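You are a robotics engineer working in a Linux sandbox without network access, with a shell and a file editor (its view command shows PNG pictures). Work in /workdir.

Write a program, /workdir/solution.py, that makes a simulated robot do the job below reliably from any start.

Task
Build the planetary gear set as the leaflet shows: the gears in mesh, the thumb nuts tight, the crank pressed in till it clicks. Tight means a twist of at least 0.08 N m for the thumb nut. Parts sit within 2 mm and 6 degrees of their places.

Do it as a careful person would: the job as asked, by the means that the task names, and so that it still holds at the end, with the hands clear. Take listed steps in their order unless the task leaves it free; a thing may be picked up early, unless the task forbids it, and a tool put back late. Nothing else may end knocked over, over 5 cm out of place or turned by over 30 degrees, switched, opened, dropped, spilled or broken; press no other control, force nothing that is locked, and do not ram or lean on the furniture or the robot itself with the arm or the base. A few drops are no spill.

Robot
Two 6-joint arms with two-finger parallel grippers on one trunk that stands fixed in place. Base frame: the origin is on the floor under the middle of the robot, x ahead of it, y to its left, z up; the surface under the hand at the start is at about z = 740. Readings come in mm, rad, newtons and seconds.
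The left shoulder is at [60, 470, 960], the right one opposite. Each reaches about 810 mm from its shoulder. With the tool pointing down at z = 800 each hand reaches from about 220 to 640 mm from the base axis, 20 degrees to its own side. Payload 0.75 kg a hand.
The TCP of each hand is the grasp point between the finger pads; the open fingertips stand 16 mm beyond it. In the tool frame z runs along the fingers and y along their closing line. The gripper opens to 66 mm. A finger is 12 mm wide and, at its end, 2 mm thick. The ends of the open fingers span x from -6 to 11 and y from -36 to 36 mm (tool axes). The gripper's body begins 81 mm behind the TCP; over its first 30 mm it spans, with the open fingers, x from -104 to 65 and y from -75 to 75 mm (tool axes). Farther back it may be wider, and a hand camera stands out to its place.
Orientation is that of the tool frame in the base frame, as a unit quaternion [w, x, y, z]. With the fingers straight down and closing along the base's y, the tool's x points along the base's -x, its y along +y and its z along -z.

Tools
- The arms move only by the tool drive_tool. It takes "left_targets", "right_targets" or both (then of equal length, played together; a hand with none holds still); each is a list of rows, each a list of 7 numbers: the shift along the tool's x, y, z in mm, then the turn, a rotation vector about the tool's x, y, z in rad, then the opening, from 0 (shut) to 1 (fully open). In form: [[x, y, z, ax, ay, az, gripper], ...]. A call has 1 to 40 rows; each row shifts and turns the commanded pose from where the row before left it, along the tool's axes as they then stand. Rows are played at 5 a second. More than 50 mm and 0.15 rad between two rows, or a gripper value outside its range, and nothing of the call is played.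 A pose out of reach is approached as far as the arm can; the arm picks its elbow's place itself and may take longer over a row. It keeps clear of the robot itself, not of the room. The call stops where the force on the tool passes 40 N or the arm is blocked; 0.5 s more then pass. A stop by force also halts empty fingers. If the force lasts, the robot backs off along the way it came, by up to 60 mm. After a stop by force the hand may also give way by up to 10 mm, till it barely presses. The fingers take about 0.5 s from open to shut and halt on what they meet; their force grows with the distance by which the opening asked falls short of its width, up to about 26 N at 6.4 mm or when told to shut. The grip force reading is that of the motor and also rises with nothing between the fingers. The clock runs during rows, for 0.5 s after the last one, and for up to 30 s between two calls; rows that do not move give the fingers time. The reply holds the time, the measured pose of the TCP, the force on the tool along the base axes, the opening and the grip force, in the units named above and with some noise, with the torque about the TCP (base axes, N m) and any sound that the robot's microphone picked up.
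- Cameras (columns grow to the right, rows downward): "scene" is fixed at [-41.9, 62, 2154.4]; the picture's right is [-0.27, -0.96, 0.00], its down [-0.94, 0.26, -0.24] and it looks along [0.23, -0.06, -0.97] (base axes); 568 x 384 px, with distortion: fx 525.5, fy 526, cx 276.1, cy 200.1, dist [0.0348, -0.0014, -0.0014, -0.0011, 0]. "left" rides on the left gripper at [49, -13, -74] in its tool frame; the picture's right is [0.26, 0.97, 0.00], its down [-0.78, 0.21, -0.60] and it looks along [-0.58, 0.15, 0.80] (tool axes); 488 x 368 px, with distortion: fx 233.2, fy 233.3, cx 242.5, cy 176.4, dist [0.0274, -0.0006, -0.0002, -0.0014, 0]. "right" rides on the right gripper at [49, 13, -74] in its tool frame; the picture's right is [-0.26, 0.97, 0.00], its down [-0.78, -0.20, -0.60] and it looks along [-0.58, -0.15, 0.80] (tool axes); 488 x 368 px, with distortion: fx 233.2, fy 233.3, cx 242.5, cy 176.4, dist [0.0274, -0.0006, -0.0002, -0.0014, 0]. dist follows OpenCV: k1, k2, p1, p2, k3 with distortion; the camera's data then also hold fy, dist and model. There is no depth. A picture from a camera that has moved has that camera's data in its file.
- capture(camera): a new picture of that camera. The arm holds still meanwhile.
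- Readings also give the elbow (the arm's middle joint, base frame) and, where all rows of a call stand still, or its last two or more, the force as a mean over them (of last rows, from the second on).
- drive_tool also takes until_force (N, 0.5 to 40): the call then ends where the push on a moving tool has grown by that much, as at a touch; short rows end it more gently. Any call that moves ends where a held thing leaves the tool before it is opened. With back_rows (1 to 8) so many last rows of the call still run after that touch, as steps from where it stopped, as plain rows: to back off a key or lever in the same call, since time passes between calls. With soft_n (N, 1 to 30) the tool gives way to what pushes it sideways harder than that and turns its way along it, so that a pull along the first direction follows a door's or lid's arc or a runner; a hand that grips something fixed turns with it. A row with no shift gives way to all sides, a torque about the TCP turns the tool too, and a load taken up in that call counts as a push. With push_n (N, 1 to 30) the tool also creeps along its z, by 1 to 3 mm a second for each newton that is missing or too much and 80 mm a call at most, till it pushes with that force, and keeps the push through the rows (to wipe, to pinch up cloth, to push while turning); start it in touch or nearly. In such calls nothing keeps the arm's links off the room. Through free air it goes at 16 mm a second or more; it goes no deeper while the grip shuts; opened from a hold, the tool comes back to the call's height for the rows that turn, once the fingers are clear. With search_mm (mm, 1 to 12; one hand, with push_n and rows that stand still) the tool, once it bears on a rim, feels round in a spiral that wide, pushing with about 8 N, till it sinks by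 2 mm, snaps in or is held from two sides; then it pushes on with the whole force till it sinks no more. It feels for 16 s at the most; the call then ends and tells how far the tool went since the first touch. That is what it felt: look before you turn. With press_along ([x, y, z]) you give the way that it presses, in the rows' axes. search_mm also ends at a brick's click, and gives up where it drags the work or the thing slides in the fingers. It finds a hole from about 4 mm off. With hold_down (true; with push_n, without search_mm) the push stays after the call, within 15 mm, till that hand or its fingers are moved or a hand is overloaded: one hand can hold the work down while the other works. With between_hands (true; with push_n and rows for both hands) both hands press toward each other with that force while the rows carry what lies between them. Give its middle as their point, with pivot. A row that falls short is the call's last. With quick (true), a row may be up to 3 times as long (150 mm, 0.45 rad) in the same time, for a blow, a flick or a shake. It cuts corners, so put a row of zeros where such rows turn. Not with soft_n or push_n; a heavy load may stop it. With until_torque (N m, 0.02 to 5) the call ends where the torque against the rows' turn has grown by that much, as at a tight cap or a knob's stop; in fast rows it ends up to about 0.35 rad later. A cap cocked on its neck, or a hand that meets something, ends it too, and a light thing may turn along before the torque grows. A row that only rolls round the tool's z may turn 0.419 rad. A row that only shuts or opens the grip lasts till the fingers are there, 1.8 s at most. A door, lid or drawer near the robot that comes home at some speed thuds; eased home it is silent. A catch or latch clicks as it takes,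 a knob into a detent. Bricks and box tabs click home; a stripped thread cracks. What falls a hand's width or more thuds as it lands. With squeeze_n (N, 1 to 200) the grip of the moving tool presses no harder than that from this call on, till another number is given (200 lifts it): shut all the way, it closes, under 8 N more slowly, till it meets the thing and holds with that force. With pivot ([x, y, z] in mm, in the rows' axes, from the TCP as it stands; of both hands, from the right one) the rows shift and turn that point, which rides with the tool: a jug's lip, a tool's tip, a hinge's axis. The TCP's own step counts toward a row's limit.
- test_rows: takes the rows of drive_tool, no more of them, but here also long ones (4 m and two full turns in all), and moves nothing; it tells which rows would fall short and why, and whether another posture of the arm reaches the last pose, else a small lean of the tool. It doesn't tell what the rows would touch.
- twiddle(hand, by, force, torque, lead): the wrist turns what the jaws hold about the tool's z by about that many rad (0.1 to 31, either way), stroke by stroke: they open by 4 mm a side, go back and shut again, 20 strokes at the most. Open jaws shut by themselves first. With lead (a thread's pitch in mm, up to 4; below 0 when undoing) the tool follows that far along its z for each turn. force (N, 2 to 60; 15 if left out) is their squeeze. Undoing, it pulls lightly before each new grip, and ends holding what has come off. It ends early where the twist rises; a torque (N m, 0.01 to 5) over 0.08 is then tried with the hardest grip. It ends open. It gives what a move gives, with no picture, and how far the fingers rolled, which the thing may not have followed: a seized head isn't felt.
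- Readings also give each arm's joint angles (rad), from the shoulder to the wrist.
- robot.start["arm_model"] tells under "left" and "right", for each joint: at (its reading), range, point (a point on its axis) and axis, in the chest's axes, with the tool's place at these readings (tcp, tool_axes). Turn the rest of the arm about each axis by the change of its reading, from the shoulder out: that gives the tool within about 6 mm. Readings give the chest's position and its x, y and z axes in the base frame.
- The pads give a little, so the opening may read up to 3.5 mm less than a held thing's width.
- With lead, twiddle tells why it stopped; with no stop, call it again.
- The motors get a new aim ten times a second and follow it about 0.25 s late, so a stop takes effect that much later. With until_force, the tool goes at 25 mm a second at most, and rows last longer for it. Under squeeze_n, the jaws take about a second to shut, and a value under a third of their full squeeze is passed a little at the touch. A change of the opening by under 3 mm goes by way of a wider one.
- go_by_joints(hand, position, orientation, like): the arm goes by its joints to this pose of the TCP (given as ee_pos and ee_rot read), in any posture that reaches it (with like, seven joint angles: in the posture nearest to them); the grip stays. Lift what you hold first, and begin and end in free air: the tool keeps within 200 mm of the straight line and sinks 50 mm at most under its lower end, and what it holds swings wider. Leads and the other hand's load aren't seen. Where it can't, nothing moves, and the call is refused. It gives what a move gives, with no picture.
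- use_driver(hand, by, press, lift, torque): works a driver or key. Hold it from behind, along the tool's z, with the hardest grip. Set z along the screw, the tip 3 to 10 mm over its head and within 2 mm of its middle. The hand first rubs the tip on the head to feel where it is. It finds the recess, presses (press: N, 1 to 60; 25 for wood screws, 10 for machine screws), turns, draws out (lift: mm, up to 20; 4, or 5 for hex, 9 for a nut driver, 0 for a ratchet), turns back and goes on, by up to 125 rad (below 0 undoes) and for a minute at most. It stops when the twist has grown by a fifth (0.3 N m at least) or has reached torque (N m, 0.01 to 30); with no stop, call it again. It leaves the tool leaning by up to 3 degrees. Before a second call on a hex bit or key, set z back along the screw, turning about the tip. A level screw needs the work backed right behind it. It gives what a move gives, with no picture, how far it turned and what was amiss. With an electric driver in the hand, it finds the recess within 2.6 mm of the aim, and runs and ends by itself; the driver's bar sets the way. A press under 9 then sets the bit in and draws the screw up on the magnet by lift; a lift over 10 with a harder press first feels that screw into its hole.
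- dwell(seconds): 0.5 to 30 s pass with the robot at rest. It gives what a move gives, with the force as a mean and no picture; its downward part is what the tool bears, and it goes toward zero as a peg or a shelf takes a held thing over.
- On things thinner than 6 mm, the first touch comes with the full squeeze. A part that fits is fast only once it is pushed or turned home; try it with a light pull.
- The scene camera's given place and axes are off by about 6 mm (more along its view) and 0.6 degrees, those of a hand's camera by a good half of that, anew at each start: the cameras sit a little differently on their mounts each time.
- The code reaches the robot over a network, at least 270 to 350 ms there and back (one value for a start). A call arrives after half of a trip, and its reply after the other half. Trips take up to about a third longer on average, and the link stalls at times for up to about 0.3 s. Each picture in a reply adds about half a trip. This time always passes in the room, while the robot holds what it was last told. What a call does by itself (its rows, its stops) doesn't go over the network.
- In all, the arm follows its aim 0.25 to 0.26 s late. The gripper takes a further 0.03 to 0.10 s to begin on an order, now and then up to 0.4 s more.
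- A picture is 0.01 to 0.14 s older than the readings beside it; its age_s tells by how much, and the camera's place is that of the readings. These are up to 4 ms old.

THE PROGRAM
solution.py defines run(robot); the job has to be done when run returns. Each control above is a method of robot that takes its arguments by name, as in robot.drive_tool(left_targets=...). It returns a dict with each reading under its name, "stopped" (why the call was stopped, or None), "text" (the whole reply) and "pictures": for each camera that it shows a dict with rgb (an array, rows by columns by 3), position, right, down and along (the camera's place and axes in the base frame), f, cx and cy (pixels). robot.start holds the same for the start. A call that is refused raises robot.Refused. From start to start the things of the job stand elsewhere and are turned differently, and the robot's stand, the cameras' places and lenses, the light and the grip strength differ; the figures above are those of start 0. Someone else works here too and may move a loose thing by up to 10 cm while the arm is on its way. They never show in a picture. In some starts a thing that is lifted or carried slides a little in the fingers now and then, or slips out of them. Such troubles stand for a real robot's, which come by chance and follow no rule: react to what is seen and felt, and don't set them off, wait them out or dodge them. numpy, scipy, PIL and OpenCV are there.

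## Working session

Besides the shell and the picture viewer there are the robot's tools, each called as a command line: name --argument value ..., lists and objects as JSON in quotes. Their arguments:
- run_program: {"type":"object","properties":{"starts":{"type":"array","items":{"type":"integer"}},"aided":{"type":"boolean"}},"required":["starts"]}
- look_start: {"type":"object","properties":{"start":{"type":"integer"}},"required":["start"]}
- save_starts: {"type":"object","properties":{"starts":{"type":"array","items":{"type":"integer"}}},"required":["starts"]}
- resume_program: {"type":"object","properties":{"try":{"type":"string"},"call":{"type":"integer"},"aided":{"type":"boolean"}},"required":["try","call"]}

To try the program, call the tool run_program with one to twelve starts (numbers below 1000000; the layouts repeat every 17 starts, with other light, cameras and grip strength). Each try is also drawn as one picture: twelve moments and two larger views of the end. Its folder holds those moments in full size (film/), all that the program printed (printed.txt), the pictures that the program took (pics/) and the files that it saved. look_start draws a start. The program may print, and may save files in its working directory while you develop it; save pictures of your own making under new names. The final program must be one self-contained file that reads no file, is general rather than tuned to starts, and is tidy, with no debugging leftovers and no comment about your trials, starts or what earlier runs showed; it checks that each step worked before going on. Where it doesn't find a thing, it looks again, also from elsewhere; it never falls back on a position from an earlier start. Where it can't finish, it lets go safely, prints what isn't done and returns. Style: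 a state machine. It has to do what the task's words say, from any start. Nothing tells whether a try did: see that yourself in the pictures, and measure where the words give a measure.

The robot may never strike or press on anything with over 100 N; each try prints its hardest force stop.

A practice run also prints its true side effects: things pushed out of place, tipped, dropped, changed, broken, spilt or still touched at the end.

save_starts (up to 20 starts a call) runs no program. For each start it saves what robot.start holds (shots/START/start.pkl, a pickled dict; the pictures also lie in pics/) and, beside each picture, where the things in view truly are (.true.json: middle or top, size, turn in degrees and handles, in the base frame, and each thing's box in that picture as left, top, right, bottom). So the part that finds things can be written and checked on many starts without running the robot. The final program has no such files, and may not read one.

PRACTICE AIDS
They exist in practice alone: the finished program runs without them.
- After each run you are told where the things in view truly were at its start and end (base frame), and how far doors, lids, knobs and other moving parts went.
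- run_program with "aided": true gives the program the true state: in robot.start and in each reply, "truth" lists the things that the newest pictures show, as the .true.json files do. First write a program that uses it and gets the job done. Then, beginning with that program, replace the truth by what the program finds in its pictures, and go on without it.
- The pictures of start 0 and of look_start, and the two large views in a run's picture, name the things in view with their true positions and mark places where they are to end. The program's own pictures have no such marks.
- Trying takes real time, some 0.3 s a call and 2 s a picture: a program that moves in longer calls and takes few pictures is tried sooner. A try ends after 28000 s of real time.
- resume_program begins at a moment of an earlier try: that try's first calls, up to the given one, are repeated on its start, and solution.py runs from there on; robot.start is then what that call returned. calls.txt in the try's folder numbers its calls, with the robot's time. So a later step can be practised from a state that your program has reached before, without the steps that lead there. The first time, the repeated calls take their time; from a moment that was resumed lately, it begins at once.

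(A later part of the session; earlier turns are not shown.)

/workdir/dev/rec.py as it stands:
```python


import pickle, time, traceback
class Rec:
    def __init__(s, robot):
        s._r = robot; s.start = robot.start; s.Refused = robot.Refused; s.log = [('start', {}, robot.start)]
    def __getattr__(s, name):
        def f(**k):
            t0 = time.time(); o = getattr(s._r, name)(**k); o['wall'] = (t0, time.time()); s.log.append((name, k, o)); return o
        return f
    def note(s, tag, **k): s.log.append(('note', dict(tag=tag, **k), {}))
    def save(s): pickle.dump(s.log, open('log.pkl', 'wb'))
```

View /workdir/runs/025_start104/film.png

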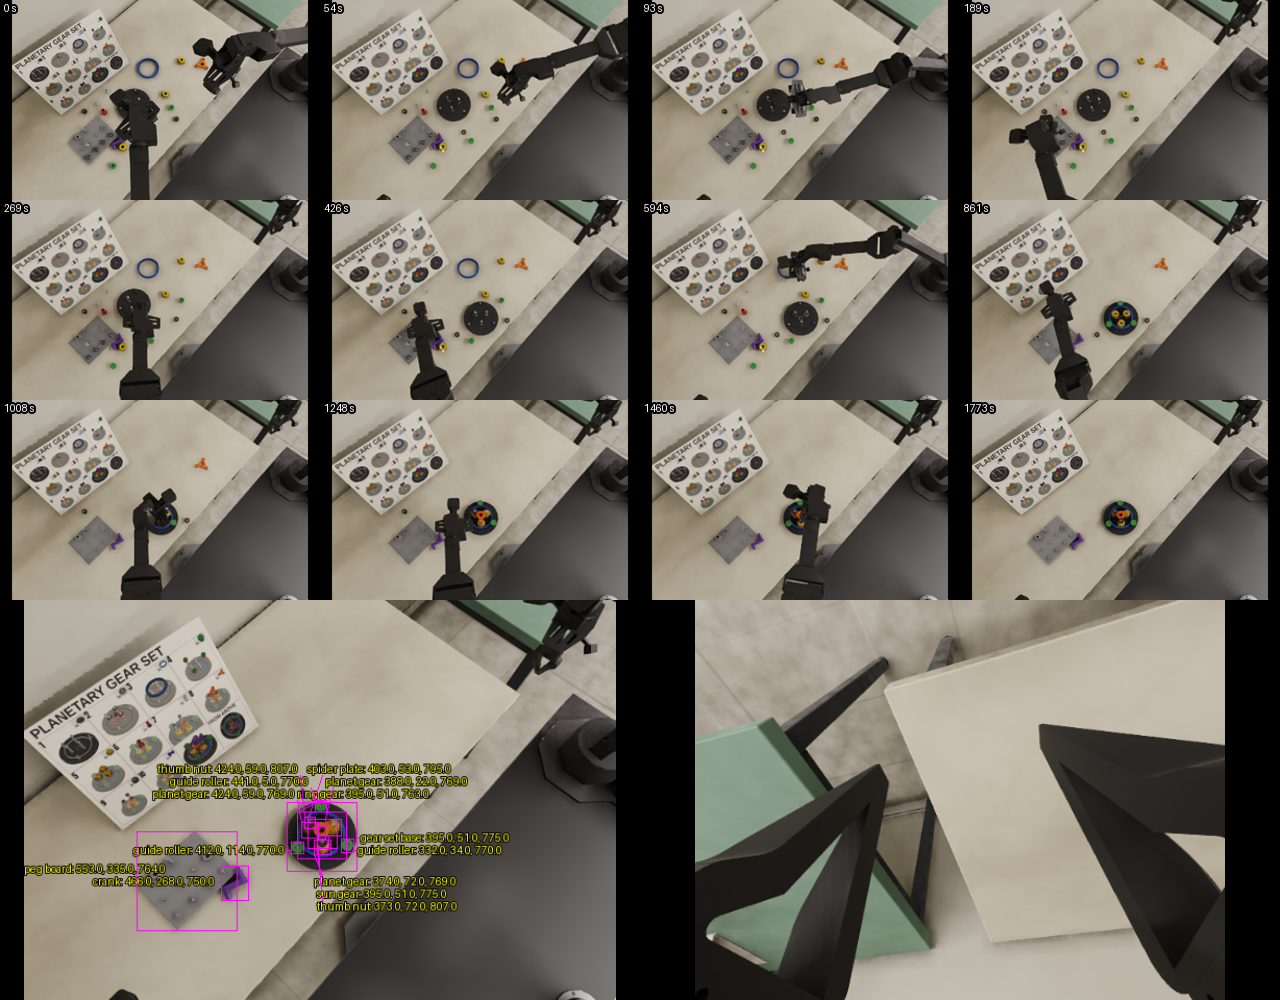

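```bash
cd /workdir && ls runs/025_start104/pics | grep png | tail -90 | tr '\n' ' '; cat dev/mont.py; grep capture runs/025_start104/calls.txt | awk '{printf "%d:%s@%s ", NR,$1,$2}' | fold -w 200 | tail -8; cat runs/025_start104/pics/$(ls runs/025_start104/pics | grep json | tail -1)
```

```text
494_left.png 505_left.png 526_left.png 528_left.png 537_left.png 557_left.png 561_right.png 567_right.png 585_right.png 589_left.png 594_left.png 610_left.png 619_left.png 626_left.png 634_left.png 641_left.png 650_left.png 672_left.png 675_left.png 680_left.png 691_left.png 698_left.png 705_left.png 713_left.png 720_left.png 728_left.png 751_left.png 753_left.png 757_left.png 762_left.png 764_left.png 766_left.png 768_left.png 770_left.png 772_left.png 775_left.png 777_left.png 779_left.png 781_left.png 783_left.png 785_left.png 787_left.png 789_left.png 791_left.png 793_left.png 797_right.png 799_right.png 801_right.png 804_right.png 806_right.png 808_right.png 810_right.png 812_right.png 814_right.png 818_left.png 820_left.png 822_left.png 824_left.png 826_left.png 828_left.png 830_left.png 832_left.png 834_left.png 839_right.png 841_right.png 843_right.png 845_right.png 847_right.png 849_right.png 851_right.png 853_right.png 855_right.png 859_left.png 861_left.png 863_left.png 865_left.png 867_left.png 869_left.png 871_left.png 873_left.png 875_left.png 880_right.png 882_right.png 884_right.png 886_right.png 888_right.png 890_right.png 892_right.png 894_right.png 896_right.png import sys,cv2,numpy as np,glob
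def mont(ims,out,cols=3,scale=1.0,labels=None,flip=False):
    o=[]
    for i,im in enumerate(ims):
        if flip: im=im[::-1,::-1]
        im=cv2.resize(np.ascontiguousarray(im),None,fx=scale,fy=scale,interpolation=cv2.INTER_CUBIC if scale>1 else cv2.INTER_AREA)
        if labels: cv2.putText(im,str(labels[i]),(3,14),0,0.45,(0,255,255),1)
        o.append(im)
    H=max(i.shape[0] for i in o);W=max(i.shape[1] for i in o)
    o=[cv2.copyMakeBorder(i,0,H-i.shape[0],0,W-i.shape[1],0) for i in o]
    while len(o)%cols:o.append(np.zeros_like(o[0]))
    cv2.imwrite(out,np.vstack([np.hstack(o[i:i+cols]) for i in range(0,len(o),cols)]))
if __name__=='__main__':
    out,cols,scale,flip=sys.argv[1],int(sys.argv[2]),float(sys.argv[3]),int(sys.argv[4])
    fs=sys.argv[5:]
    mont([cv2.imread(f) for f in fs],out,cols,scale,[f.split('/')[-1][:-4] for f in fs],flip)
84:347@735.4 85:353@747.7 86:360@759.8 87:364@772.0 88:371@785.4 89:388@809.8 90:390@814.4 91:395@826.3 92:406@843.3 93:410@855.7 94:417@870.3 95:427@886.2 96:429@892.4 97:435@904.9 98:442@918.9 99:44
4@924.6 100:455@942.7 101:475@975.5 102:477@980.6 103:486@996.5 104:505@1027.5 105:509@1038.9 106:515@1052.6 107:532@1077.2 108:536@1091.3 109:541@1102.0 110:556@1135.1 111:565@1152.9 112:572@1166.5 1
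13:579@1180.4 114:586@1196.2 115:595@1213.0 116:617@1241.9 117:619@1248.7 118:624@1258.6 119:635@1285.1 120:642@1299.8 121:649@1314.0 122:656@1329.0 123:663@1343.3 124:671@1358.1 125:693@1386.2 126:69
5@1394.2 127:699@1406.9 128:704@1417.0 129:706@1421.1 130:708@1426.2 131:710@1439.3 132:712@1451.4 133:714@1456.0 134:716@1460.5 135:718@1494.5 136:720@1497.9 137:722@1501.3 138:724@1504.5 139:726@150
7.6 140:728@1511.1 141:730@1514.4 142:732@1517.7 143:734@1521.0 144:738@1529.4 145:740@1532.6 146:742@1535.9 147:744@1538.9 148:746@1542.0 149:748@1545.2 150:750@1548.6 151:752@1551.9 152:754@1554.9 1
53:758@1593.4 154:760@1596.8 155:762@1600.2 156:764@1603.4 157:766@1606.4 158:768@1609.5 159:770@1612.8 160:772@1616.2 161:774@1619.4 162:778@1627.5 163:780@1630.8 164:782@1634.1 165:784@1637.1 166:78
6@1639.9 167:788@1643.1 168:790@1646.3 169:792@1649.7 170:794@1652.8 171:798@1679.4 172:800@1682.7 173:802@1685.9 174:804@1689.0 175:806@1692.0 176:808@1695.3 177:810@1698.6 178:812@1702.0 179:814@170
5.1 180:818@1712.6 181:820@1715.8 182:822@1719.2 183:824@1722.3 184:826@1725.5 185:828@1728.9 186:830@1732.2 187:832@1735.5 188:834@1738.5 {"position": [282.9, -429.8, 978.7], "right": [-0.0358, 0.9987, -0.0363], "down": [0.7914, 0.0506, 0.6093], "along": [0.6103, -0.0069, -0.7921], "f": 233.2, "cx": 242.5, "cy": 176.4, "fy": 233.3, "dist": [0.0274, -0.0006, -0.0002, -0.0014, 0], "model": "radial", "age_s": 0.094}
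```

```bash
cd /workdir && P=runs/025_start104/pics; python dev/mont.py /tmp/m.png 3 1.0 1 $P/751_left.png $P/753_left.png $P/757_left.png $P/762_left.png $P/764_left.png $P/766_left.png $P/768_left.png $P/770_left.png $P/772_left.png; sed -n 690,718p runs/025_start104/calls.txt; for n in 751 753 757 762 764 766; do cut -c1-140 $P/${n}_left.json; echo; done
```

```text
690 1381.8 s drive_tool
691 1383.5 s drive_tool
692 1385.9 s drive_tool
693 1386.2 s capture
694 1393.8 s drive_tool
695 1394.2 s capture
696 1397.4 s drive_tool
697 1399.1 s drive_tool
698 1406.6 s drive_tool
699 1406.9 s capture
700 1409.4 s drive_tool
701 1410.9 s drive_tool
702 1412.5 s drive_tool
703 1416.5 s drive_tool
704 1417.0 s capture
705 1420.7 s drive_tool
706 1421.1 s capture
707 1425.8 s drive_tool
708 1426.2 s capture
709 1438.9 s drive_tool
710 1439.3 s capture
711 1451.0 s drive_tool
712 1451.4 s capture
713 1455.6 s drive_tool
714 1456.0 s capture
715 1460.2 s drive_tool
716 1460.5 s capture
717 1494.1 s drive_tool
718 1494.5 s capture
{"position": [419.4, 103.3, 920.2], "right": [0.5246, -0.8512, 0.0189], "down": [-0.6619, -0.3938, 0.6379], "along": [-0.5355, -0.3471, -0.7

{"position": [599.7, 265.3, 851.0], "right": [-0.3021, 0.9367, -0.1774], "down": [0.4401, 0.302, 0.8456], "along": [0.8456, 0.1773, -0.5034]

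{"position": [316.5, 186.7, 825.8], "right": [0.9042, -0.4102, -0.1186], "down": [-0.0986, -0.4707, 0.8767], "along": [-0.4155, -0.7811, -0.

{"position": [256.8, 166.1, 877.4], "right": [0.9354, 0.3516, -0.0367], "down": [0.2982, -0.7292, 0.6158], "along": [0.1898, -0.587, -0.787]

{"position": [194.8, 212.8, 1013.8], "right": [0.631, 0.7741, -0.0503], "down": [0.6389, -0.4819, 0.5996], "along": [0.44, -0.4105, -0.7987]

{"position": [150.4, 99.5, 1014.9], "right": [-0.3513, 0.9362, -0.0125], "down": [0.7749, 0.2983, 0.5573], "along": [0.5254, 0.1862, -0.8302
```

View /tmp/m.png

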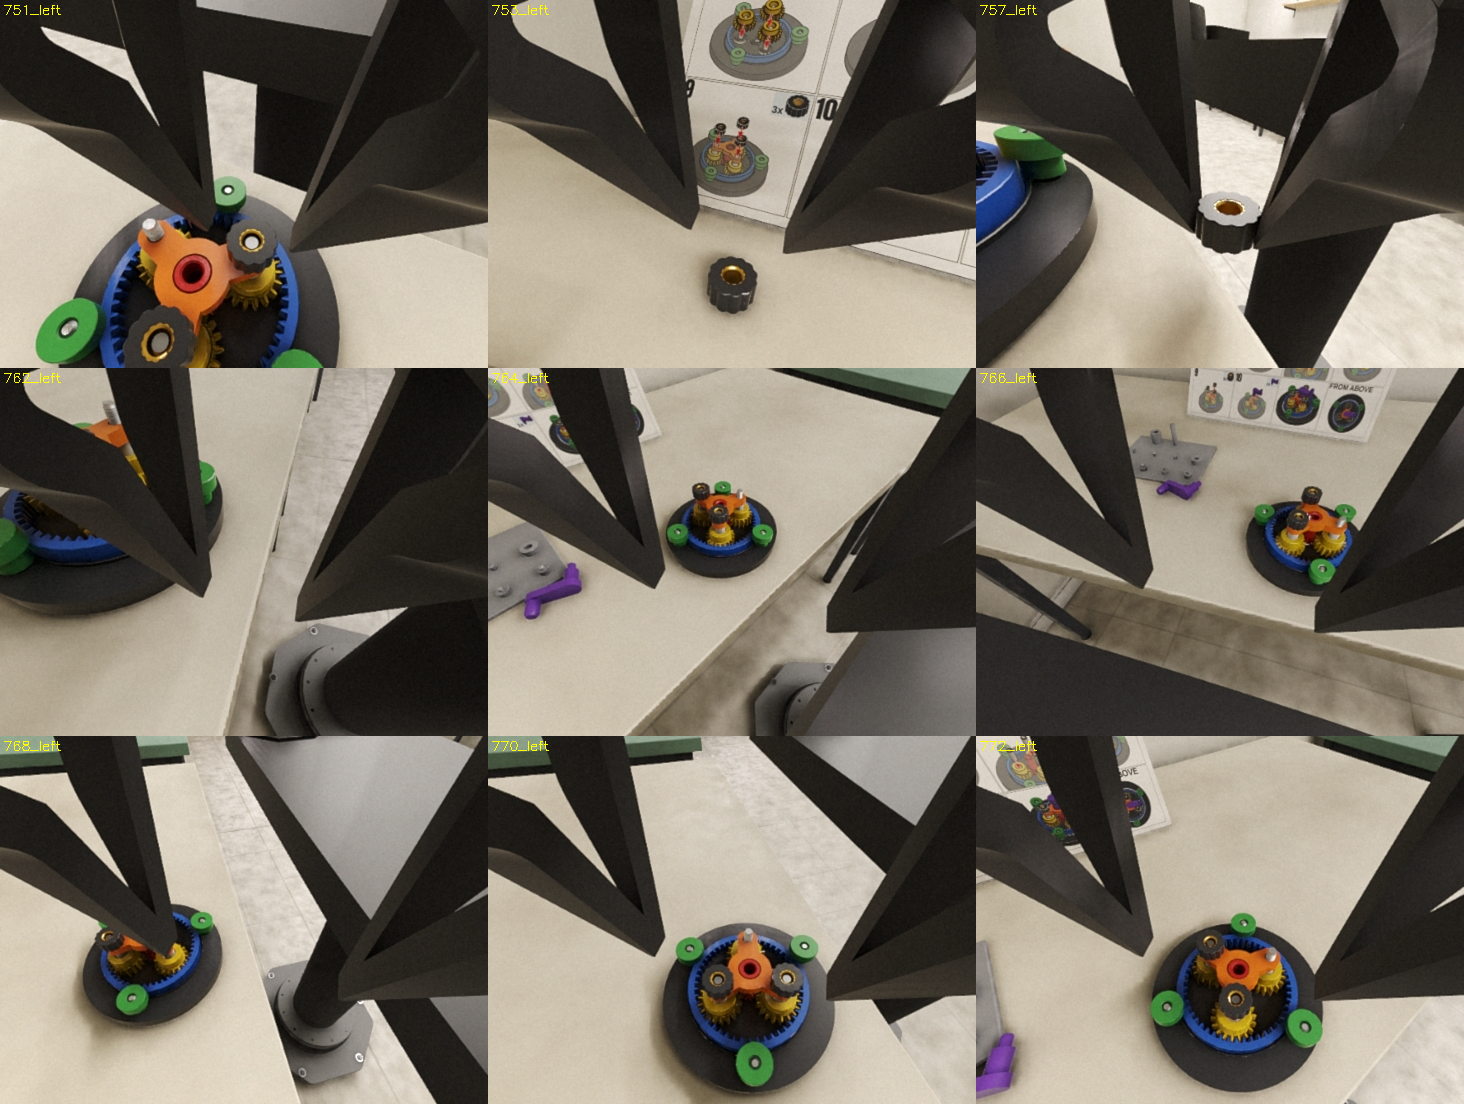

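```bash
cd /workdir && sed -n 286,384p src/90_job.py
```

```text
            rests, own = kind.rests[:2], kind.rest_like(self.part.pose)
            halfway = [[place for spot in spots[:3] for place in kind.places(spot, rest)] for rest in rests]
            ways = [(rests, seats)]
            if kind in (NUT, SUN):
                ways = [(rests[:1], seats)] + [(rests[1:], halfway[0])] * (own is not rests[0])
            if own[2, 2] < -0.5 and self.tries[self.plan_relay] < 3:
                ways.append(([own], halfway[1]))
            if limit == np.inf:
                ways.append((rests + [own], None))
            for way in filter(None, (self.stopover(spots, rests, goals, limit) for rests, goals in ways)):
                return self.adopt(*way)
        return self.choose if direct else self.clear_neighbour

    def clear_neighbour(self):
        """Makes room round a part that the fingers cannot get at, or looks at it anew."""
        bench, skin = self.bench, self.part.pose(self.part.shape.skin)
        for self.part in [part for part in bench.loose if part is not self.part and part.distance(skin).min() < 25]:
            return self.plan_clearing
        bench.loose.remove(self.part)
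        return self.look_around

    def set_aside(self):
        """Finds a place on the table for the part in the hand."""
        hand, kind = self.hand, self.part.kind
        spots = list(self.free_spots(hand.arm.pose.p))
        for rest, spot in product([*kind.rests[:2], hand.arm.pose.R @ hand.hold.R], spots):
            self.resting_places = kind.places(spot, rest)
            if self.best_target(self.resting_places):
                return self.carry
        return self.give_up

    def best_target(self, targets):
        """The one of some poses to which the part, as it is held, is best taken; None if there is none."""
        hand = self.hand
        tools = [target @ hand.hold.inv() for target in targets]
        _, k = self.planner(self.part).best(hand, tools, self.plan.width, -1.2, REACH + 6)
        return None if k is None else targets[k]

    # ---- fetching a part

    def approach(self):
        part, plan, hand, bench = self.part, self.plan, self.hand, self.bench
        turns = np.arange(-2, 2) * part.kind.period / 4 if 0 < part.kind.period < 1 else [0]
        for _ in range(3):
            tool = part.pose @ plan.grasp
            hovers = [hand.arm.within_reach(tool.moved(shift)) for shift in (25 * UP - 18 * tool.R[:, 2], 40 * UP)]
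            view = hand.look(max(hovers, key=lambda pose: min(3, hand.clearance(pose, plan.opening))), plan.opening)
            score, seen = locate(view, bench, part.kind, spun(part.pose, turns), 10, part)
            if score < 0.8:
                foot = np.r_[part.middle[:2], part.pose(part.shape.skin)[:, 2].min()]
                other = locate(view, bench, part.kind, list(part.kind.poses(foot, unusual=True)), 10, part)
                score, seen = other if other[0] > max(score + 0.1, 0.6) else (score, seen)
            if score < 0.5:
                bench.loose.remove(part)
                bench.phantoms += [part] * (self.tries[self.look_around] > 0 and not part.kind.coloured)
                return self.look_around
            shift, tilt = norm(seen.middle - part.middle), norm(seen.pose.R[:, 2] - part.pose.R[:, 2])
            part.pose = seen.pose
            if tilt > 15 * DEG:
                return self.go_on()
            if shift < 5:
                break
        return self.grasp

    def holds(self):
        return -3.3 < self.hand.arm.gap - self.plan.width < 1.8

    def grasp(self):
        part, hand, arm = self.part, self.hand, self.hand.arm
        tool = part.pose @ self.plan.grasp
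        tool = tool.moved(max(0, TABLE + 1.3 - tool(fingers(arm.gap))[:, 2].min()) * UP)
        arm.follow(arm.line(arm.pose, tool.moved(25 * UP), 60) + arm.line(tool.moved(25 * UP), tool, 60), gentle=True)
        arm.settle(tool, PAD, 0.55)
        if norm(arm.pose(PAD) - tool(PAD)) > 3.5:
            return self.approach
        hand.hold = arm.pose.inv() @ part.pose
        hand.hold.p[1] -= hand.hold(self.plan.grasp(PAD))[1]
        arm.grip(0)
        self.bench.loose.remove(part)
        if not self.holds():
            arm.grip(self.plan.opening)
            return self.look_around
        hand.load, arm.clicked = part, False
        return self.carry

    def carry(self):
        hand, part = self.hand, self.part
        if hand.arm.gap < 3:
            hand.load, part.pose = None, hand.arm.pose @ hand.hold
            return self.look_around
        self.target = self.best_target(self.resting_places or self.seats(self.step.depth))
        if not self.target:
            return self.set_aside
        rise = next((rise for rise in range(100, 10, -3) if self.bench.room(self.target.moved(rise * UP)(part.shape.skin)) < 8), 12)
        hand.travel(hand.arm.within_reach(self.target.moved((rise + 5) * UP) @ hand.hold.inv()))
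        return self.carry if hand.arm.gap < 3 else self.set_down if self.resting_places else self.sight

    def see_load(self, view):
        """Finds how the part sits in the fingers."""
```

```bash
cd /workdir && grep -n "tabletop\|GRID" src/*.py; sed -n '/^def find_tabletop/,/^def [a-z_]*(.*$/p' src/*.py | head -60; ls src; wc -l src/*
```

```text
src/75_search.py:6:GRID = np.stack(np.meshgrid(np.arange(180, 800, CELL), np.arange(-600, 600, CELL), [0.0], indexing="ij"), -1)[:, :, 0]
src/75_search.py:11:    points = GRID + z * UP
src/75_search.py:13:    unseen = np.array([~view.sees(points.reshape(-1, 3), [TRUNK]).reshape(GRID.shape[:2]) for view in views])
src/75_search.py:23:    return score.max(), GRID.reshape(-1, 3)[score.argmax()]
src/75_search.py:34:    shade = np.clip((0.95 - value) / 0.15, 0, 1) * (value > 0.3) * (bench.base.distance(GRID + (TABLE + 9) * UP) > 5)
src/75_search.py:47:def find_tabletop(views, bench):
src/75_search.py:52:    cv2.fillPoly(surface, [np.round((hull(things[:, :2]) - GRID[0, 0, :2]) / CELL).astype(np.int32)[:, ::-1]], 1)
src/75_search.py:54:    surface[(GRID[..., :2] < things[:, :2].min(0) - 20).any(-1) | (GRID[..., :2] > things[:, :2].max(0) + 20).any(-1)] = 0
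src/75_search.py:56:        surface[bench.leaflet.pose.inv()(GRID + TABLE * UP)[..., 2] < 0] = 0
src/75_search.py:225:    for spot in GRID[::4, ::4][norm((GRID[::4, ::4] - base.pose.p)[..., :2]) < BASE.radius - 1]:
src/90_job.py:26:        self.tabletop = self.base_goal = None
src/90_job.py:92:        self.tabletop = find_tabletop(views, bench)
src/90_job.py:148:            spots = [spot + TABLE * UP for spot in GRID[::2, ::2][self.tabletop[::2, ::2] > BASE.radius + 10]
src/90_job.py:214:        spots = GRID[self.tabletop > size + 15] + TABLE * UP
def find_tabletop(views, bench):
    """For each grid cell, how far it lies inside the part of the table that is seen to be free to use."""
    saturation, value = top_view(views, TABLE)
    surface = ((value > 0.62) & (saturation < 0.3)).astype(np.uint8)
    things = np.vstack([body.pose(body.shape.skin) for body in bench.bodies(TRUNK) if body is not bench.leaflet])
    cv2.fillPoly(surface, [np.round((hull(things[:, :2]) - GRID[0, 0, :2]) / CELL).astype(np.int32)[:, ::-1]], 1)
    surface = cv2.morphologyEx(surface, cv2.MORPH_CLOSE, np.ones((5, 5)))
    surface[(GRID[..., :2] < things[:, :2].min(0) - 20).any(-1) | (GRID[..., :2] > things[:, :2].max(0) + 20).any(-1)] = 0
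    if bench.leaflet:
        surface[bench.leaflet.pose.inv()(GRID + TABLE * UP)[..., 2] < 0] = 0
    return CELL * cv2.distanceTransform(np.pad(surface, 1), cv2.DIST_L2, 5)[1:-1, 1:-1]


def printed_points(views):
00_head.py
10_geom.py
20_arm.py
30_shapes.py
40_vision.py
50_parts.py
60_eye.py
70_bench.py
75_search.py
80_plan.py
90_job.py
    13 src/00_head.py
   105 src/10_geom.py
   223 src/20_arm.py
   160 src/30_shapes.py
   177 src/40_vision.py
   148 src/50_parts.py
   111 src/60_eye.py
   177 src/70_bench.py
   236 src/75_search.py
    86 src/80_plan.py
   683 src/90_job.py
  2119 total
```

```bash
cd /workdir && cat dev/an.py; cat dev/build.sh; ls dev
```

```text
"summary of a run's log: python dev/an.py 010_start0 [from_state_index]"
import sys; sys.path.insert(0,'dev')
from lib import *
def P_(x): return Pose(x[1],x[2])
def states(L):
    out=[];cur=None;t=0
    for i,(n,k,o) in enumerate(L):
        if n=='note' and k['tag']=='enter': cur=dict(name=k['state'],i0=i,t0=t,calls=[],pics=[])
        elif n=='note' and k['tag']=='state': cur.update(k,i1=i,t1=t);out.append(cur)
        elif cur is not None and n!='note':
            t=o.get('time',t);(cur['pics'] if n=='capture' else cur['calls']).append(i)
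    return out
def callno(L,i): return sum(n not in('note','start') for n,k,o in L[:i+1])
SH={'ball bearing':'bea','ring gear':'rin','guide roller':'rol','planet gear':'pla','sun gear':'sun','spacer sleeve':'sle','spider plate':'spi','thumb nut':'nut','crank':'cra'}
if __name__=='__main__':
  for run in sys.argv[1:]:
    L,P=load(run);S=states(L);print('==',run)
    line=''
    for n,s in enumerate(S):
        j=s['job'];nm=s['name'];h=j['hand'];last=L[s['calls'][-1]][2] if s['calls'] else {}
        x=''
        if nm in('choose','plan_clearing','slide_base','survey'):
            print(line);line='#%d t%d c%d '%(n,s['t0'],callno(L,s['i0']))+(SH[j['part'][1]]+' ' if j['part'] and nm!='slide_base' else '')
        if nm=='approach': x='%s %.2f'%(h[0],j['seen'][0])
        if nm=='grasp': x='g%.1f'%last[h+'_finger_gap']
        if nm=='sight':
            e,lo,fi=j['load_fits'];d=difference(P_(lo[1]),P_(e));x='q%.2f/%.2f d%s %s b%.2f'%(lo[2],fi[2],d[:3].round(1),(d[3:]/DEG).round(1),j['base_fit'][2])
        if nm in('insert','screw'): x='p%d w%d h%.1f'%(j.get('pecks',0),j['wiggles'],j.get('reached',0))
        if s['t1']-s['t0']>.3 or x: line+='%s(%.0f%s) '%(nm[:5],s['t1']-s['t0'],' '+x if x else '')
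        elif nm not in('choose','make_room'): line+=nm+' '
    print(line)
K={k.name:k for k in KINDS}
class Run:
    def __init__(s,run):
        s.L,s.H,s.bench,V=restore(run);s.S=states(s.L);s.V={v.picture['i']:v for v in V};s.name=run
    def at(s,n):
        "sets the bench as after state n; returns state and its views"
        st=s.S[n];b=s.bench;setcal(list(s.H.values()),st['errors'])
        b.base=Body(BASE,P_(st['base']));b.tray=st['tray'] and Body(TRAY,P_(st['tray']))
        b.leaflet=st['leaflet'] and Body(Shape(Slab(-25,2,st['leaflet'][1],tone=None)),P_(st['leaflet'][0]))
        b.loose=[Part(K[p[1]],P_(p[2])) for p in st['loose']];b.fitted=[Part(K[p[1]],P_(p[2])) for p in st['fitted']]
        return st,renewed([s.V[i] for i in st['pics'] if i in s.V])
    def find(s,name,kind=None): return [n for n,st in enumerate(s.S) if st['name']==name and (kind is None or st['job']['part'] and SH[st['job']['part'][1]] in kind)]
    def arm(s,i,h): a=s.H[h].arm;a.take(s.L[i][2]);return a
    def track(s,name,tol=2):
        "prints when the truth of a named thing changes"
        seen=[]
        for i,(n,k,o) in enumerate(s.L):
            for t in o.get('truth') or ():
                if name in t['name']:
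                    c=np.array(t['centre']);st=max([m for m,x in enumerate(s.S) if x['i0']<=i] or [-1])
                    old=[x for x in seen if norm(c-x[0])<tol]
                    if old: old[0][2]=st
                    else: seen.append([c,st,st])
        print(name,*['%s#%d-%d'%(c.round(1),a,b) for c,a,b in seen])
    def job(s,n):
        st,V=s.at(n);r=Fake();r.start=s.L[0][2];j=Job(r);j.bench=s.bench;j.hands=list(s.H.values());j.tabletop=[x['tabletop'] for x in s.S if x['tabletop'] is not None][0]
        j.todo=STEPS[sum(x['name']=='tick_off' for x in s.S[:n+1]):];return j
    def path(s,i):
        "true poses that the rows of call i aim at (backwards from where it ended)"
        n,k,o=s.L[i];h='left' if 'left_targets' in k else 'right';a=s.arm(i,h);T=a.nominal@forward(a.reading);out=[]
        for r in k[h+'_targets'][::-1]:
            out.append((a.forward(inverse(a.nominal.inv()@T)+a.offsets),r[6]*66));T=T@Pose(r[:3],rot(r[3:6])).inv()
        return out[::-1]
#!/bin/bash
# dev build; optional arg: file with a tweak() override
cd /workdir && cat src/*.py dev/rec.py dev/harness.py $1 > solution.py && python solution.py && wc -l solution.py
an.py
ba.py
ba_data.py
brief.py
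build.sh
cal0.py
closeups.py
drops.py
e1.py
e2.py
e3.py
e4.py
e5.py
e6.py
ed.py
explib.py
fing.py
harness.py
kin.py
lib.py
loads.py
mont.py
plot.py
rec.py
resume.py
shapefit.py
sim.py
t_acc.py
t_around.py
t_cal.py
t_close.py
t_end.py
t_find.py
t_gr.py
t_heights.py
t_ins.py
t_load.py
t_look.py
t_model.py
t_nut.py
t_one.py
t_parts.py
t_replay.py
t_ring2.py
t_survey.py
vis0.py
```

```bash
cd /workdir && cat src/75_search.py; cat dev/lib.py; ls runs | tr '\n' ' '; du -sh runs; df -h . | tail -1
```

```text
# ---------------------------------------------------------------- finding things

CELL = 4.0
GRID = np.stack(np.meshgrid(np.arange(180, 800, CELL), np.arange(-600, 600, CELL), [0.0], indexing="ij"), -1)[:, :, 0]


def top_view(views, z):
    """Saturation and value on a level plane, as most of the views show them; 0 where none does."""
    points = GRID + z * UP
    colours = np.array([view.sample(view.project(points), view.colours)[..., 1:] for view in views])
    unseen = np.array([~view.sees(points.reshape(-1, 3), [TRUNK]).reshape(GRID.shape[:2]) for view in views])
    return np.moveaxis(np.ma.median(np.ma.array(colours, mask=np.stack([unseen] * 2, -1)), 0).filled(0), -1, 0)


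def best_patch(mask, outline):
    """Where on the grid a mask is most like an outline with nothing round it, and how much."""
    half = int(norm(outline).max() * 1.3 / CELL)
    inner, outer = (cv2.fillPoly(np.zeros((2 * half + 1,) * 2, np.float32),
                                 [np.round(outline[:, ::-1] * size / CELL + half).astype(np.int32)], 1) for size in (1, 1.25))
    score = cv2.filter2D(mask.astype(np.float32), -1, inner / inner.sum() - (outer - inner) / (outer - inner).sum())
    return score.max(), GRID.reshape(-1, 3)[score.argmax()]


def find_base(views):
    _, value = top_view(views, TABLE + PLATE_TOP)
    score, spot = best_patch((value > 0) & (value < 0.55), BASE.slabs[0].loops[0])
    return Body(BASE, Pose(spot + TABLE * UP)) if score > 0.45 else None


def find_tray(views, bench):
    _, value = top_view(views, TABLE + TRAY_TOP)
    shade = np.clip((0.95 - value) / 0.15, 0, 1) * (value > 0.3) * (bench.base.distance(GRID + (TABLE + 9) * UP) > 5)
    outline = TRAY.slabs[0].loops[0]
    patches = [(*best_patch(shade, outline @ rot_z(-yaw)[:2, :2]), yaw) for yaw in np.arange(0, 180, 5) * DEG]
    _, spot, yaw = max(patches, key=lambda patch: patch[0])
    poses = [Pose(spot + TABLE * UP, rot_z(yaw + flip)) for flip in np.arange(4) * np.pi / 2]
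    stocked = Shape(*TRAY.slabs, marks=[TRAY.marks] + [BEARING.shape.marks + np.r_[peg, np.zeros(8)] for peg in TRAY_PEGS], creases=0)
    views = sorted(views, key=lambda view: -view.sees(poses[0](TRAY.skin)).mean() / norm(view.camera.p - poses[0].p) ** 0.3)
    fits = [Fit(view, Body(stocked, pose), firmness((5, 5, 0.3), (0.2, 0.2, 4)), [bench.base], (12, 8, 5, 3, 2, 1.5))
            for view in views[:3] for pose in search(view, stocked, poses, 30, keep=2)]
    fits = [fit for fit in fits if fit.quality > 0.5]
    return Body(TRAY, max(fits, key=lambda fit: fit.support).pose) if fits else None


def find_tabletop(views, bench):
    """For each grid cell, how far it lies inside the part of the table that is seen to be free to use."""
    saturation, value = top_view(views, TABLE)
    surface = ((value > 0.62) & (saturation < 0.3)).astype(np.uint8)
    things = np.vstack([body.pose(body.shape.skin) for body in bench.bodies(TRUNK) if body is not bench.leaflet])
    cv2.fillPoly(surface, [np.round((hull(things[:, :2]) - GRID[0, 0, :2]) / CELL).astype(np.int32)[:, ::-1]], 1)
    surface = cv2.morphologyEx(surface, cv2.MORPH_CLOSE, np.ones((5, 5)))
    surface[(GRID[..., :2] < things[:, :2].min(0) - 20).any(-1) | (GRID[..., :2] > things[:, :2].max(0) + 20).any(-1)] = 0
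    if bench.leaflet:
        surface[bench.leaflet.pose.inv()(GRID + TABLE * UP)[..., 2] < 0] = 0
    return CELL * cv2.distanceTransform(np.pad(surface, 1), cv2.DIST_L2, 5)[1:-1, 1:-1]


def printed_points(views):
    """Points that are recognised in two of the views."""
    sift, matcher = cv2.SIFT_create(500), cv2.BFMatcher(crossCheck=True)
    features = []
    for view in views:
        keys, looks = sift.detectAndCompute(cv2.cvtColor(view.picture["rgb"], cv2.COLOR_RGB2GRAY), None)
        if len(keys) > 10:
            rays = unit(view.ray([key.pt for key in keys]))
            free = view.sees(view.camera.p + 200 * rays)
            features += [(view.camera.p, rays[free], looks[free])] * bool(free.any())
    points = [np.zeros((0, 3))]
    for (a, rays_a, looks_a), (b, rays_b, looks_b) in combinations(features, 2):
        if 80 < norm(a - b) < 300:
            pairs = np.array([(m.queryIdx, m.trainIdx) for m in matcher.match(looks_a, looks_b)])
            u, v = rays_a[pairs[:, 0]], rays_b[pairs[:, 1]]
            normal = np.cross(u, v)
            depth = (np.cross(b - a, v) * normal).sum(1) / (normal ** 2).sum(1)
            met = (np.abs(unit(normal) @ (b - a)) < 2.5) & (norm(normal) > 0.15) & (depth > 120) & (depth < 800)
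            points.append((a + u * depth[:, None])[met])
    return np.vstack(points)


def find_leaflet(views):
    """The leaflet as a board through the printed points that lie above the table."""
    points = printed_points(views)
    points = points[points[:, 2] > TABLE + 25]
    if len(points) < 20:
        return None
    a, b, c = points[np.random.default_rng(0).integers(len(points), size=(3, 1500))]
    normals = unit(np.cross(b - a, c - a))
    flat = np.abs(points @ normals.T - (a * normals).sum(1)) < 3
    flat &= (np.abs(normals[:, 2]) < 0.8) & (norm(normals) > 0.5)
    points = points[flat[:, flat.sum(0).argmax()]]
    if len(points) < 20:
        return None
    normal = np.linalg.svd(points - points.mean(0), full_matrices=False)[2][2]
    normal *= np.sign(normal[2])
    along = unit(np.cross(UP, normal))
    slope = np.cross(normal, along)
    foot = points.mean(0) - slope * (points[:, 2].mean() - TABLE) / slope[2]
    left, right = np.sort((points - foot) @ along)[[1, -2]] + [-30, 30]
    board = Slab(-25, 2, np.array([[left, -5], [right, -5], [right, 330], [left, 330]]), tone=None)
    return Body(Shape(board), Pose(foot, np.c_[along, slope, normal]))


def blobs(view, mask):
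    """Middle pixel, area and wholeness of each patch of a mask."""
    count, _, stats, middles = cv2.connectedComponentsWithStats(mask.astype(np.uint8))
    for (x, y, width, height, area), middle in zip(stats[1:], middles[1:]):
        yield middle, area, 0 < x < mask.shape[1] - width and 0 < y < mask.shape[0] - height


def hints(view, bench):
    """Places in a view that may show a loose part: (promise, view, pixel, kinds that it could be)."""
    hue, saturation, value = np.moveaxis(view.colours, -1, 0)
    around = cv2.morphologyEx(value, cv2.MORPH_CLOSE, np.ones((45, 45)))
    masks = [(kind.colour(hue, saturation, value), [kind], 90) for kind in KINDS if kind.coloured]
    masks.append((value < 0.55 * around, [kind for kind in KINDS if not kind.coloured], 12))
    masks.append((value < 0.8 * cv2.morphologyEx(value, cv2.MORPH_CLOSE, np.ones((15, 15))), [SLEEVE], 12))
    for mask, kinds, least in masks:
        for pixel, area, whole in blobs(view, mask):
            spot = view.on_level(pixel, TABLE + 12)
            distance = norm(spot - view.camera.p)
            size = area * (distance / view.focal[0]) ** 2 / norm(view.ray(pixel)) ** 3
            if least < size < 6 * max(kind.shape.size for kind in kinds) ** 2 and distance < 520 and spot[0] > 170:
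                yield -distance - 200 * (not whole) - 2000 * (SLEEVE in kinds) - 1000 * (kinds == [SLEEVE]), view, pixel, kinds
    for top in bench.tray.pose(TRAY_PEGS + 7 * UP) if bench.tray else ():
        if view.sees(top[None])[0]:
            yield -norm(top - view.camera.p) - 1000, view, view.project(top), [BEARING]


def likeness(view, kind, fit, others):
    """How well a fitted part matches the picture in edges and colour, from 0 to 1."""
    rows, pixels, across = view.outline(Body(kind.shape, fit.pose), others)
    if fit.support < 15 or len(rows) < 10:
        return 0.0
    inside = view.colours[tuple(np.round(pixels - across).astype(int).T[::-1])]
    offsets, sureness = view.find_edges(pixels, across, rows[:, 9], 1.5)
    _, patch, crowding = np.unique(pixels // 3 @ [1, 1000], return_inverse=True, return_counts=True)
    by_length = np.average(sureness * (np.abs(offsets) < 1), weights=rows[:, 10] / crowding[patch])
    return min(fit.quality, by_length + 0.05) * min(1.0, kind.colour(*inside.T).mean() / 0.6)


def resting(pose, shift=3.0):
    """What is known of a part that lies on something, before it is looked at."""
    if abs(pose.R[2, 2]) > 0.99:
        return firmness((shift, shift, 0.25), (0.2, 0.2, 8))
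    return firmness((shift, shift, 2.5), (8, 8, 10))


def locate(view, bench, kind, poses, span, without=None):
    """The best match for a part near the poses, and its likeness."""
    others = bench.bodies(without)
    fits = [Fit(view, Body(kind.shape, pose), resting(pose), others, (3, 2, 1.5) if abs(pose.R[2, 2]) > 0.99 else (8, 5, 5, 3, 2, 1.5))
            for pose in search(view, kind.shape, poses, span, others, keep=4 + len(poses) // 200)]
    most = max([fit.support for fit in fits] + [1])
    return max([(likeness(view, kind, fit, others) * (fit.support / most) ** 0.3, Part(kind, fit.pose)) for fit in fits],
               key=lambda match: match[0], default=(0.0, None))


def confirmation(views, bench, part):
    """The mean likeness of a part in the three views that show its place best."""
    others = bench.bodies(part)
    near = sorted((view for view in views if view.sees(part.middle[None])[0]), key=lambda v: norm(v.camera.p - part.middle))
    scores = []
    for view in near:
        if len(scores) < 3 and visible_share(view, part, others) > (0.5 if part.kind.coloured else 0.7):
            scores.append(locate(view, bench, part.kind, [part.pose], 2, part)[0])
    return (sum(scores) + 0.1) / (len(scores) + 0.3)


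def footing(view, bench, pixel, kind, unusual):
    """The point on which a part stands if it shows at a pixel."""
    share = 0.6 if kind.coloured else 0.35 if unusual else 0.9
    height = 20 if kind is BEARING and not unusual else share * min(kind.shape.height, 25)
    return bench.under(view.on_level(pixel, TABLE + height), kind)


def identify(views, bench, view, spot, kind, unusual):
    """A part of the kind that lies near a spot and how sure that is, or (0, None)."""
    score, part = locate(view, bench, kind, list(kind.poses(spot, unusual)), 0.7 * kind.shape.size + 3 + 5 * unusual)
    if score < 0.42:
        return 0.0, None
    depths = [0] if abs(part.pose.R[2, 2]) > 0.99 else [0, -6, 6, 12]
    along_sight = [Part(kind, part.pose.moved(depth * unit(view.camera.p - part.middle))) for depth in depths]
    scores = [confirmation(views, bench, part) - 0.004 * abs(depth) for part, depth in zip(along_sight, depths)]
    part = along_sight[np.argmax(scores)]
    if bench.room(part.pose(part.shape.skin)) < -3 or visible_share(view, part, bench.bodies()) < 0.5:
        return 0.0, None
    known = bench.loose + [other for other in bench.fitted + bench.phantoms if other.kind is kind]
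    if any(other.kind is not RING and norm((other.middle - part.middle)[:2]) < 12 for other in known):
        return 0.0, None
    easily_imagined = not kind.coloured and len(depths) > 1
    return max(scores) - 0.17 * easily_imagined, part


def find_parts(views, bench, sought=KINDS, unusual=False):
    """Adds the parts that are missing, as far as the views show them."""
    wanted = {kind: bench.missing(kind) * (kind in sought) for kind in KINDS}
    found = []
    for _, view, pixel, kinds in sorted((h for view in views for h in hints(view, bench)), key=lambda hint: -hint[0]):
        open_kinds = [kind for kind in kinds if sum(score > 0.6 and part.kind is kind for score, part in found) < wanted[kind]]
        if not open_kinds:
            continue
        sight = np.array([view.on_level(pixel, TABLE + z) for z in range(18 if kinds == [BEARING] else 9, 70, 3)])
        explained = any(body.distance(sight).min() < 2.5 for body in bench.bodies()) or any(
            part.kind in kinds and norm(sight - part.middle).min() < part.shape.size for part in bench.loose)
        if explained or not view.sees(sight[:1], [TRUNK, *filter(None, [bench.leaflet])])[0]:
            continue
        matches = [identify(views, bench, view, footing(view, bench, pixel, kind, unusual), kind, unusual) for kind in open_kinds]
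        if not unusual and kinds[0].coloured and 0 < matches[0][0] < 0.7:
            matches.append(identify(views, bench, view, footing(view, bench, pixel, kinds[0], True), kinds[0], True))
        score, part = max(matches, key=lambda match: match[0], default=(0.0, None))
        if score > 0.45:
            found.append((score, part))
            bench.loose.append(part)
    for _, part in sorted(found, key=lambda match: match[0]):
        if bench.missing(part.kind) < 0:
            bench.loose.remove(part)


def find_on_base(views, bench, kind):
    """Adds a part of the kind if the views show one that lies loose on the base or on what is fitted to it."""
    base = bench.base
    spots = [base.pose(step.site + step.seat * UP) for step in STEPS[len(bench.fitted):] if step.kind is kind]
    for spot in GRID[::4, ::4][norm((GRID[::4, ::4] - base.pose.p)[..., :2]) < BASE.radius - 1]:
        column = spot + np.arange(TABLE + 75, TABLE, -1)[:, None] * UP
        spots.append(column[np.any([body.distance(column) < 0.5 for body in [base, *bench.fitted]], 0).argmax()])
    matches = []
    for view, spot in product(views, spots):
        points = kind.shape.skin + spot
        points = points[view.sees(points)]
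        if len(points) and kind.colour(*view.sample(view.project(points), view.colours).T).mean() > 0.3:
            matches.append(identify(views, bench, view, spot, kind, True))
    score, part = max(matches, key=lambda match: match[0], default=(0.0, None))
    if score > (0.45 if kind.coloured else 0.75):
        bench.loose.append(part)
import os,glob,pickle,sys,time
_d=os.path.dirname(os.path.abspath(__file__))
for _f in sorted(glob.glob(_d+'/../src/*.py')): exec(compile(open(_f).read(),_f,'exec'))
from mont import mont
np.set_printoptions(precision=2,suppress=True,linewidth=200)
def load(run):
    L=pickle.load(open(glob.glob(f'/workdir/runs/{run}/log.pkl')[0],'rb'));out=[];last=L[0][2];note={}
    for i,(n,k,o) in enumerate(L):
        if 'left_ee_pos' in o: last=o
        if n=='note': note=k
        if n=='capture':
            p=o['pictures'][k['camera']];p['cam']=k['camera'];p['rd']=last;p['truth']=o.get('truth');p['note']=note;p['i']=i;out.append(p)
    return L,out
def bgr(p,flip=True,gam=1.):
    im=p['rgb'][...,::-1]
    if gam!=1: im=(255*(im/255.)**gam).astype('u1')
    return np.ascontiguousarray(im[::-1,::-1] if flip else im)
def show(v,bodies,others=(),size=300,crop=True,gam=.7,label=None,zoom=1.25):
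    b=bodies[0];im=bgr(v.picture,False,gam)
    if crop:
        c=v.project(b.middle);hw=max(12,np.abs(v.project(b.pose(b.shape.skin))-c).max()*zoom);k=size/2/hw;W=H=size
    else: k=size/im.shape[1];c=np.array(im.shape[1::-1])/2;W,H=size,int(im.shape[0]*k)
    f=-1 if v.tool is not None or im.shape[1]==488 else 1
    M=np.array([[f*k,0,W/2-f*k*c[0]],[0,f*k,H/2-f*k*c[1]]]);im=cv2.warpAffine(im,M,(W,H),flags=cv2.INTER_CUBIC)
    for b in bodies:
        rows,px,ac=v.outline(b,[x for x in [*bodies,*others] if x is not b])
        for u,r in zip(px,rows): cv2.circle(im,tuple(np.round(M@[*u,1]).astype(int)),1 if crop else 0,(0,255,0) if r[9]>0 else (255,0,255) if r[9]<0 else (255,255,0),-1)
    if label: cv2.putText(im,label,(2,12),0,.4,(0,0,0),3);cv2.putText(im,label,(2,12),0,.4,(0,255,255),1)
    return im
from plot import plot
class Fake:
    def capture(s,camera): return {'pictures':{camera:s.p}}
def restore(run):
    "uncalibrated hands, and views of the run's pictures"
    L,P=load(run);r=Fake();r.start=L[0][2];bench=Bench();H={h:Hand(r,h,bench) for h in SHOULDER};H['left'].other,H['right'].other=H['right'],H['left']
    V=[]
    for p in P:
        if p['cam']!='scene': h=H[p['cam']];h.arm.take(p['rd']);r.p=p;V.append(h.eye.look())
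    return L,H,bench,V
def truths(L,upto=None):
    T={}
    for n,k,o in L[:upto]:
        for t in o.get('truth') or (): T[t['name'],tuple(np.round(np.array(t['centre'])/8).astype(int))]=t
    return list(T.values())
def setcal(hands,err):
    for h,own in zip(hands,err.reshape(2,-1)*Calibration.SPREAD):
        eye=h.eye;eye.arm.offsets,eye.mount=own[:6],eye.stated.turned(rot(own[9:12]),eye.stated.p).moved(own[6:9]);eye.arm.shoulder=eye.arm.nominal@Pose(own[12:15],rot([*own[15:],0]))
002_start0 003_start0 004_start0 005_start11 005_start15 005_start3 005_start6 006_start1 006_start16 006_start19 006_start2 006_start3 006_start6 007_start1 007_start11 007_start15 007_start3 007_start6 008_start1 008_start15 008_start2 008_start3 008_start4 008_start6 009_start0 009_start1 009_start10 009_start12 009_start13 009_start16 009_start2 009_start4 009_start5 009_start7 009_start8 009_start9 010_start0 010_start10 010_start2 010_start5 010_start7 010_start9 011_start17 011_start19 011_start20 011_start22 011_start23 011_start24 011_start26 011_start27 012_start19 013_start19 014_start19 015_start19 016_start19 017_start18 017_start21 017_start25 017_start28 017_start29 017_start30 017_start31 017_start32 017_start33 017_start34 017_start37 017_start40 018_start38 018_start41 018_start43 018_start44 018_start47 018_start48 018_start50 018_start57 019_start33 019_start34 019_start36 019_start39 019_start43 019_start51 019_start53 019_start60 020_start54 020_start55 020_start56 020_start58 020_start59 020_start61 020_start62 020_start64 021_start61 022_start65 022_start66 022_start67 022_start68 022_start69 022_start70 022_start73 022_start74 023_start65 024_start71 024_start72 024_start75 024_start76 024_start77 024_start78 024_start79 024_start80 025_start102 025_start103 025_start104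 025_start105 025_start106 025_start107 025_start108 025_start109 7.0G	runs
/dev/vda        252G  9.5G   72G  12% /
```

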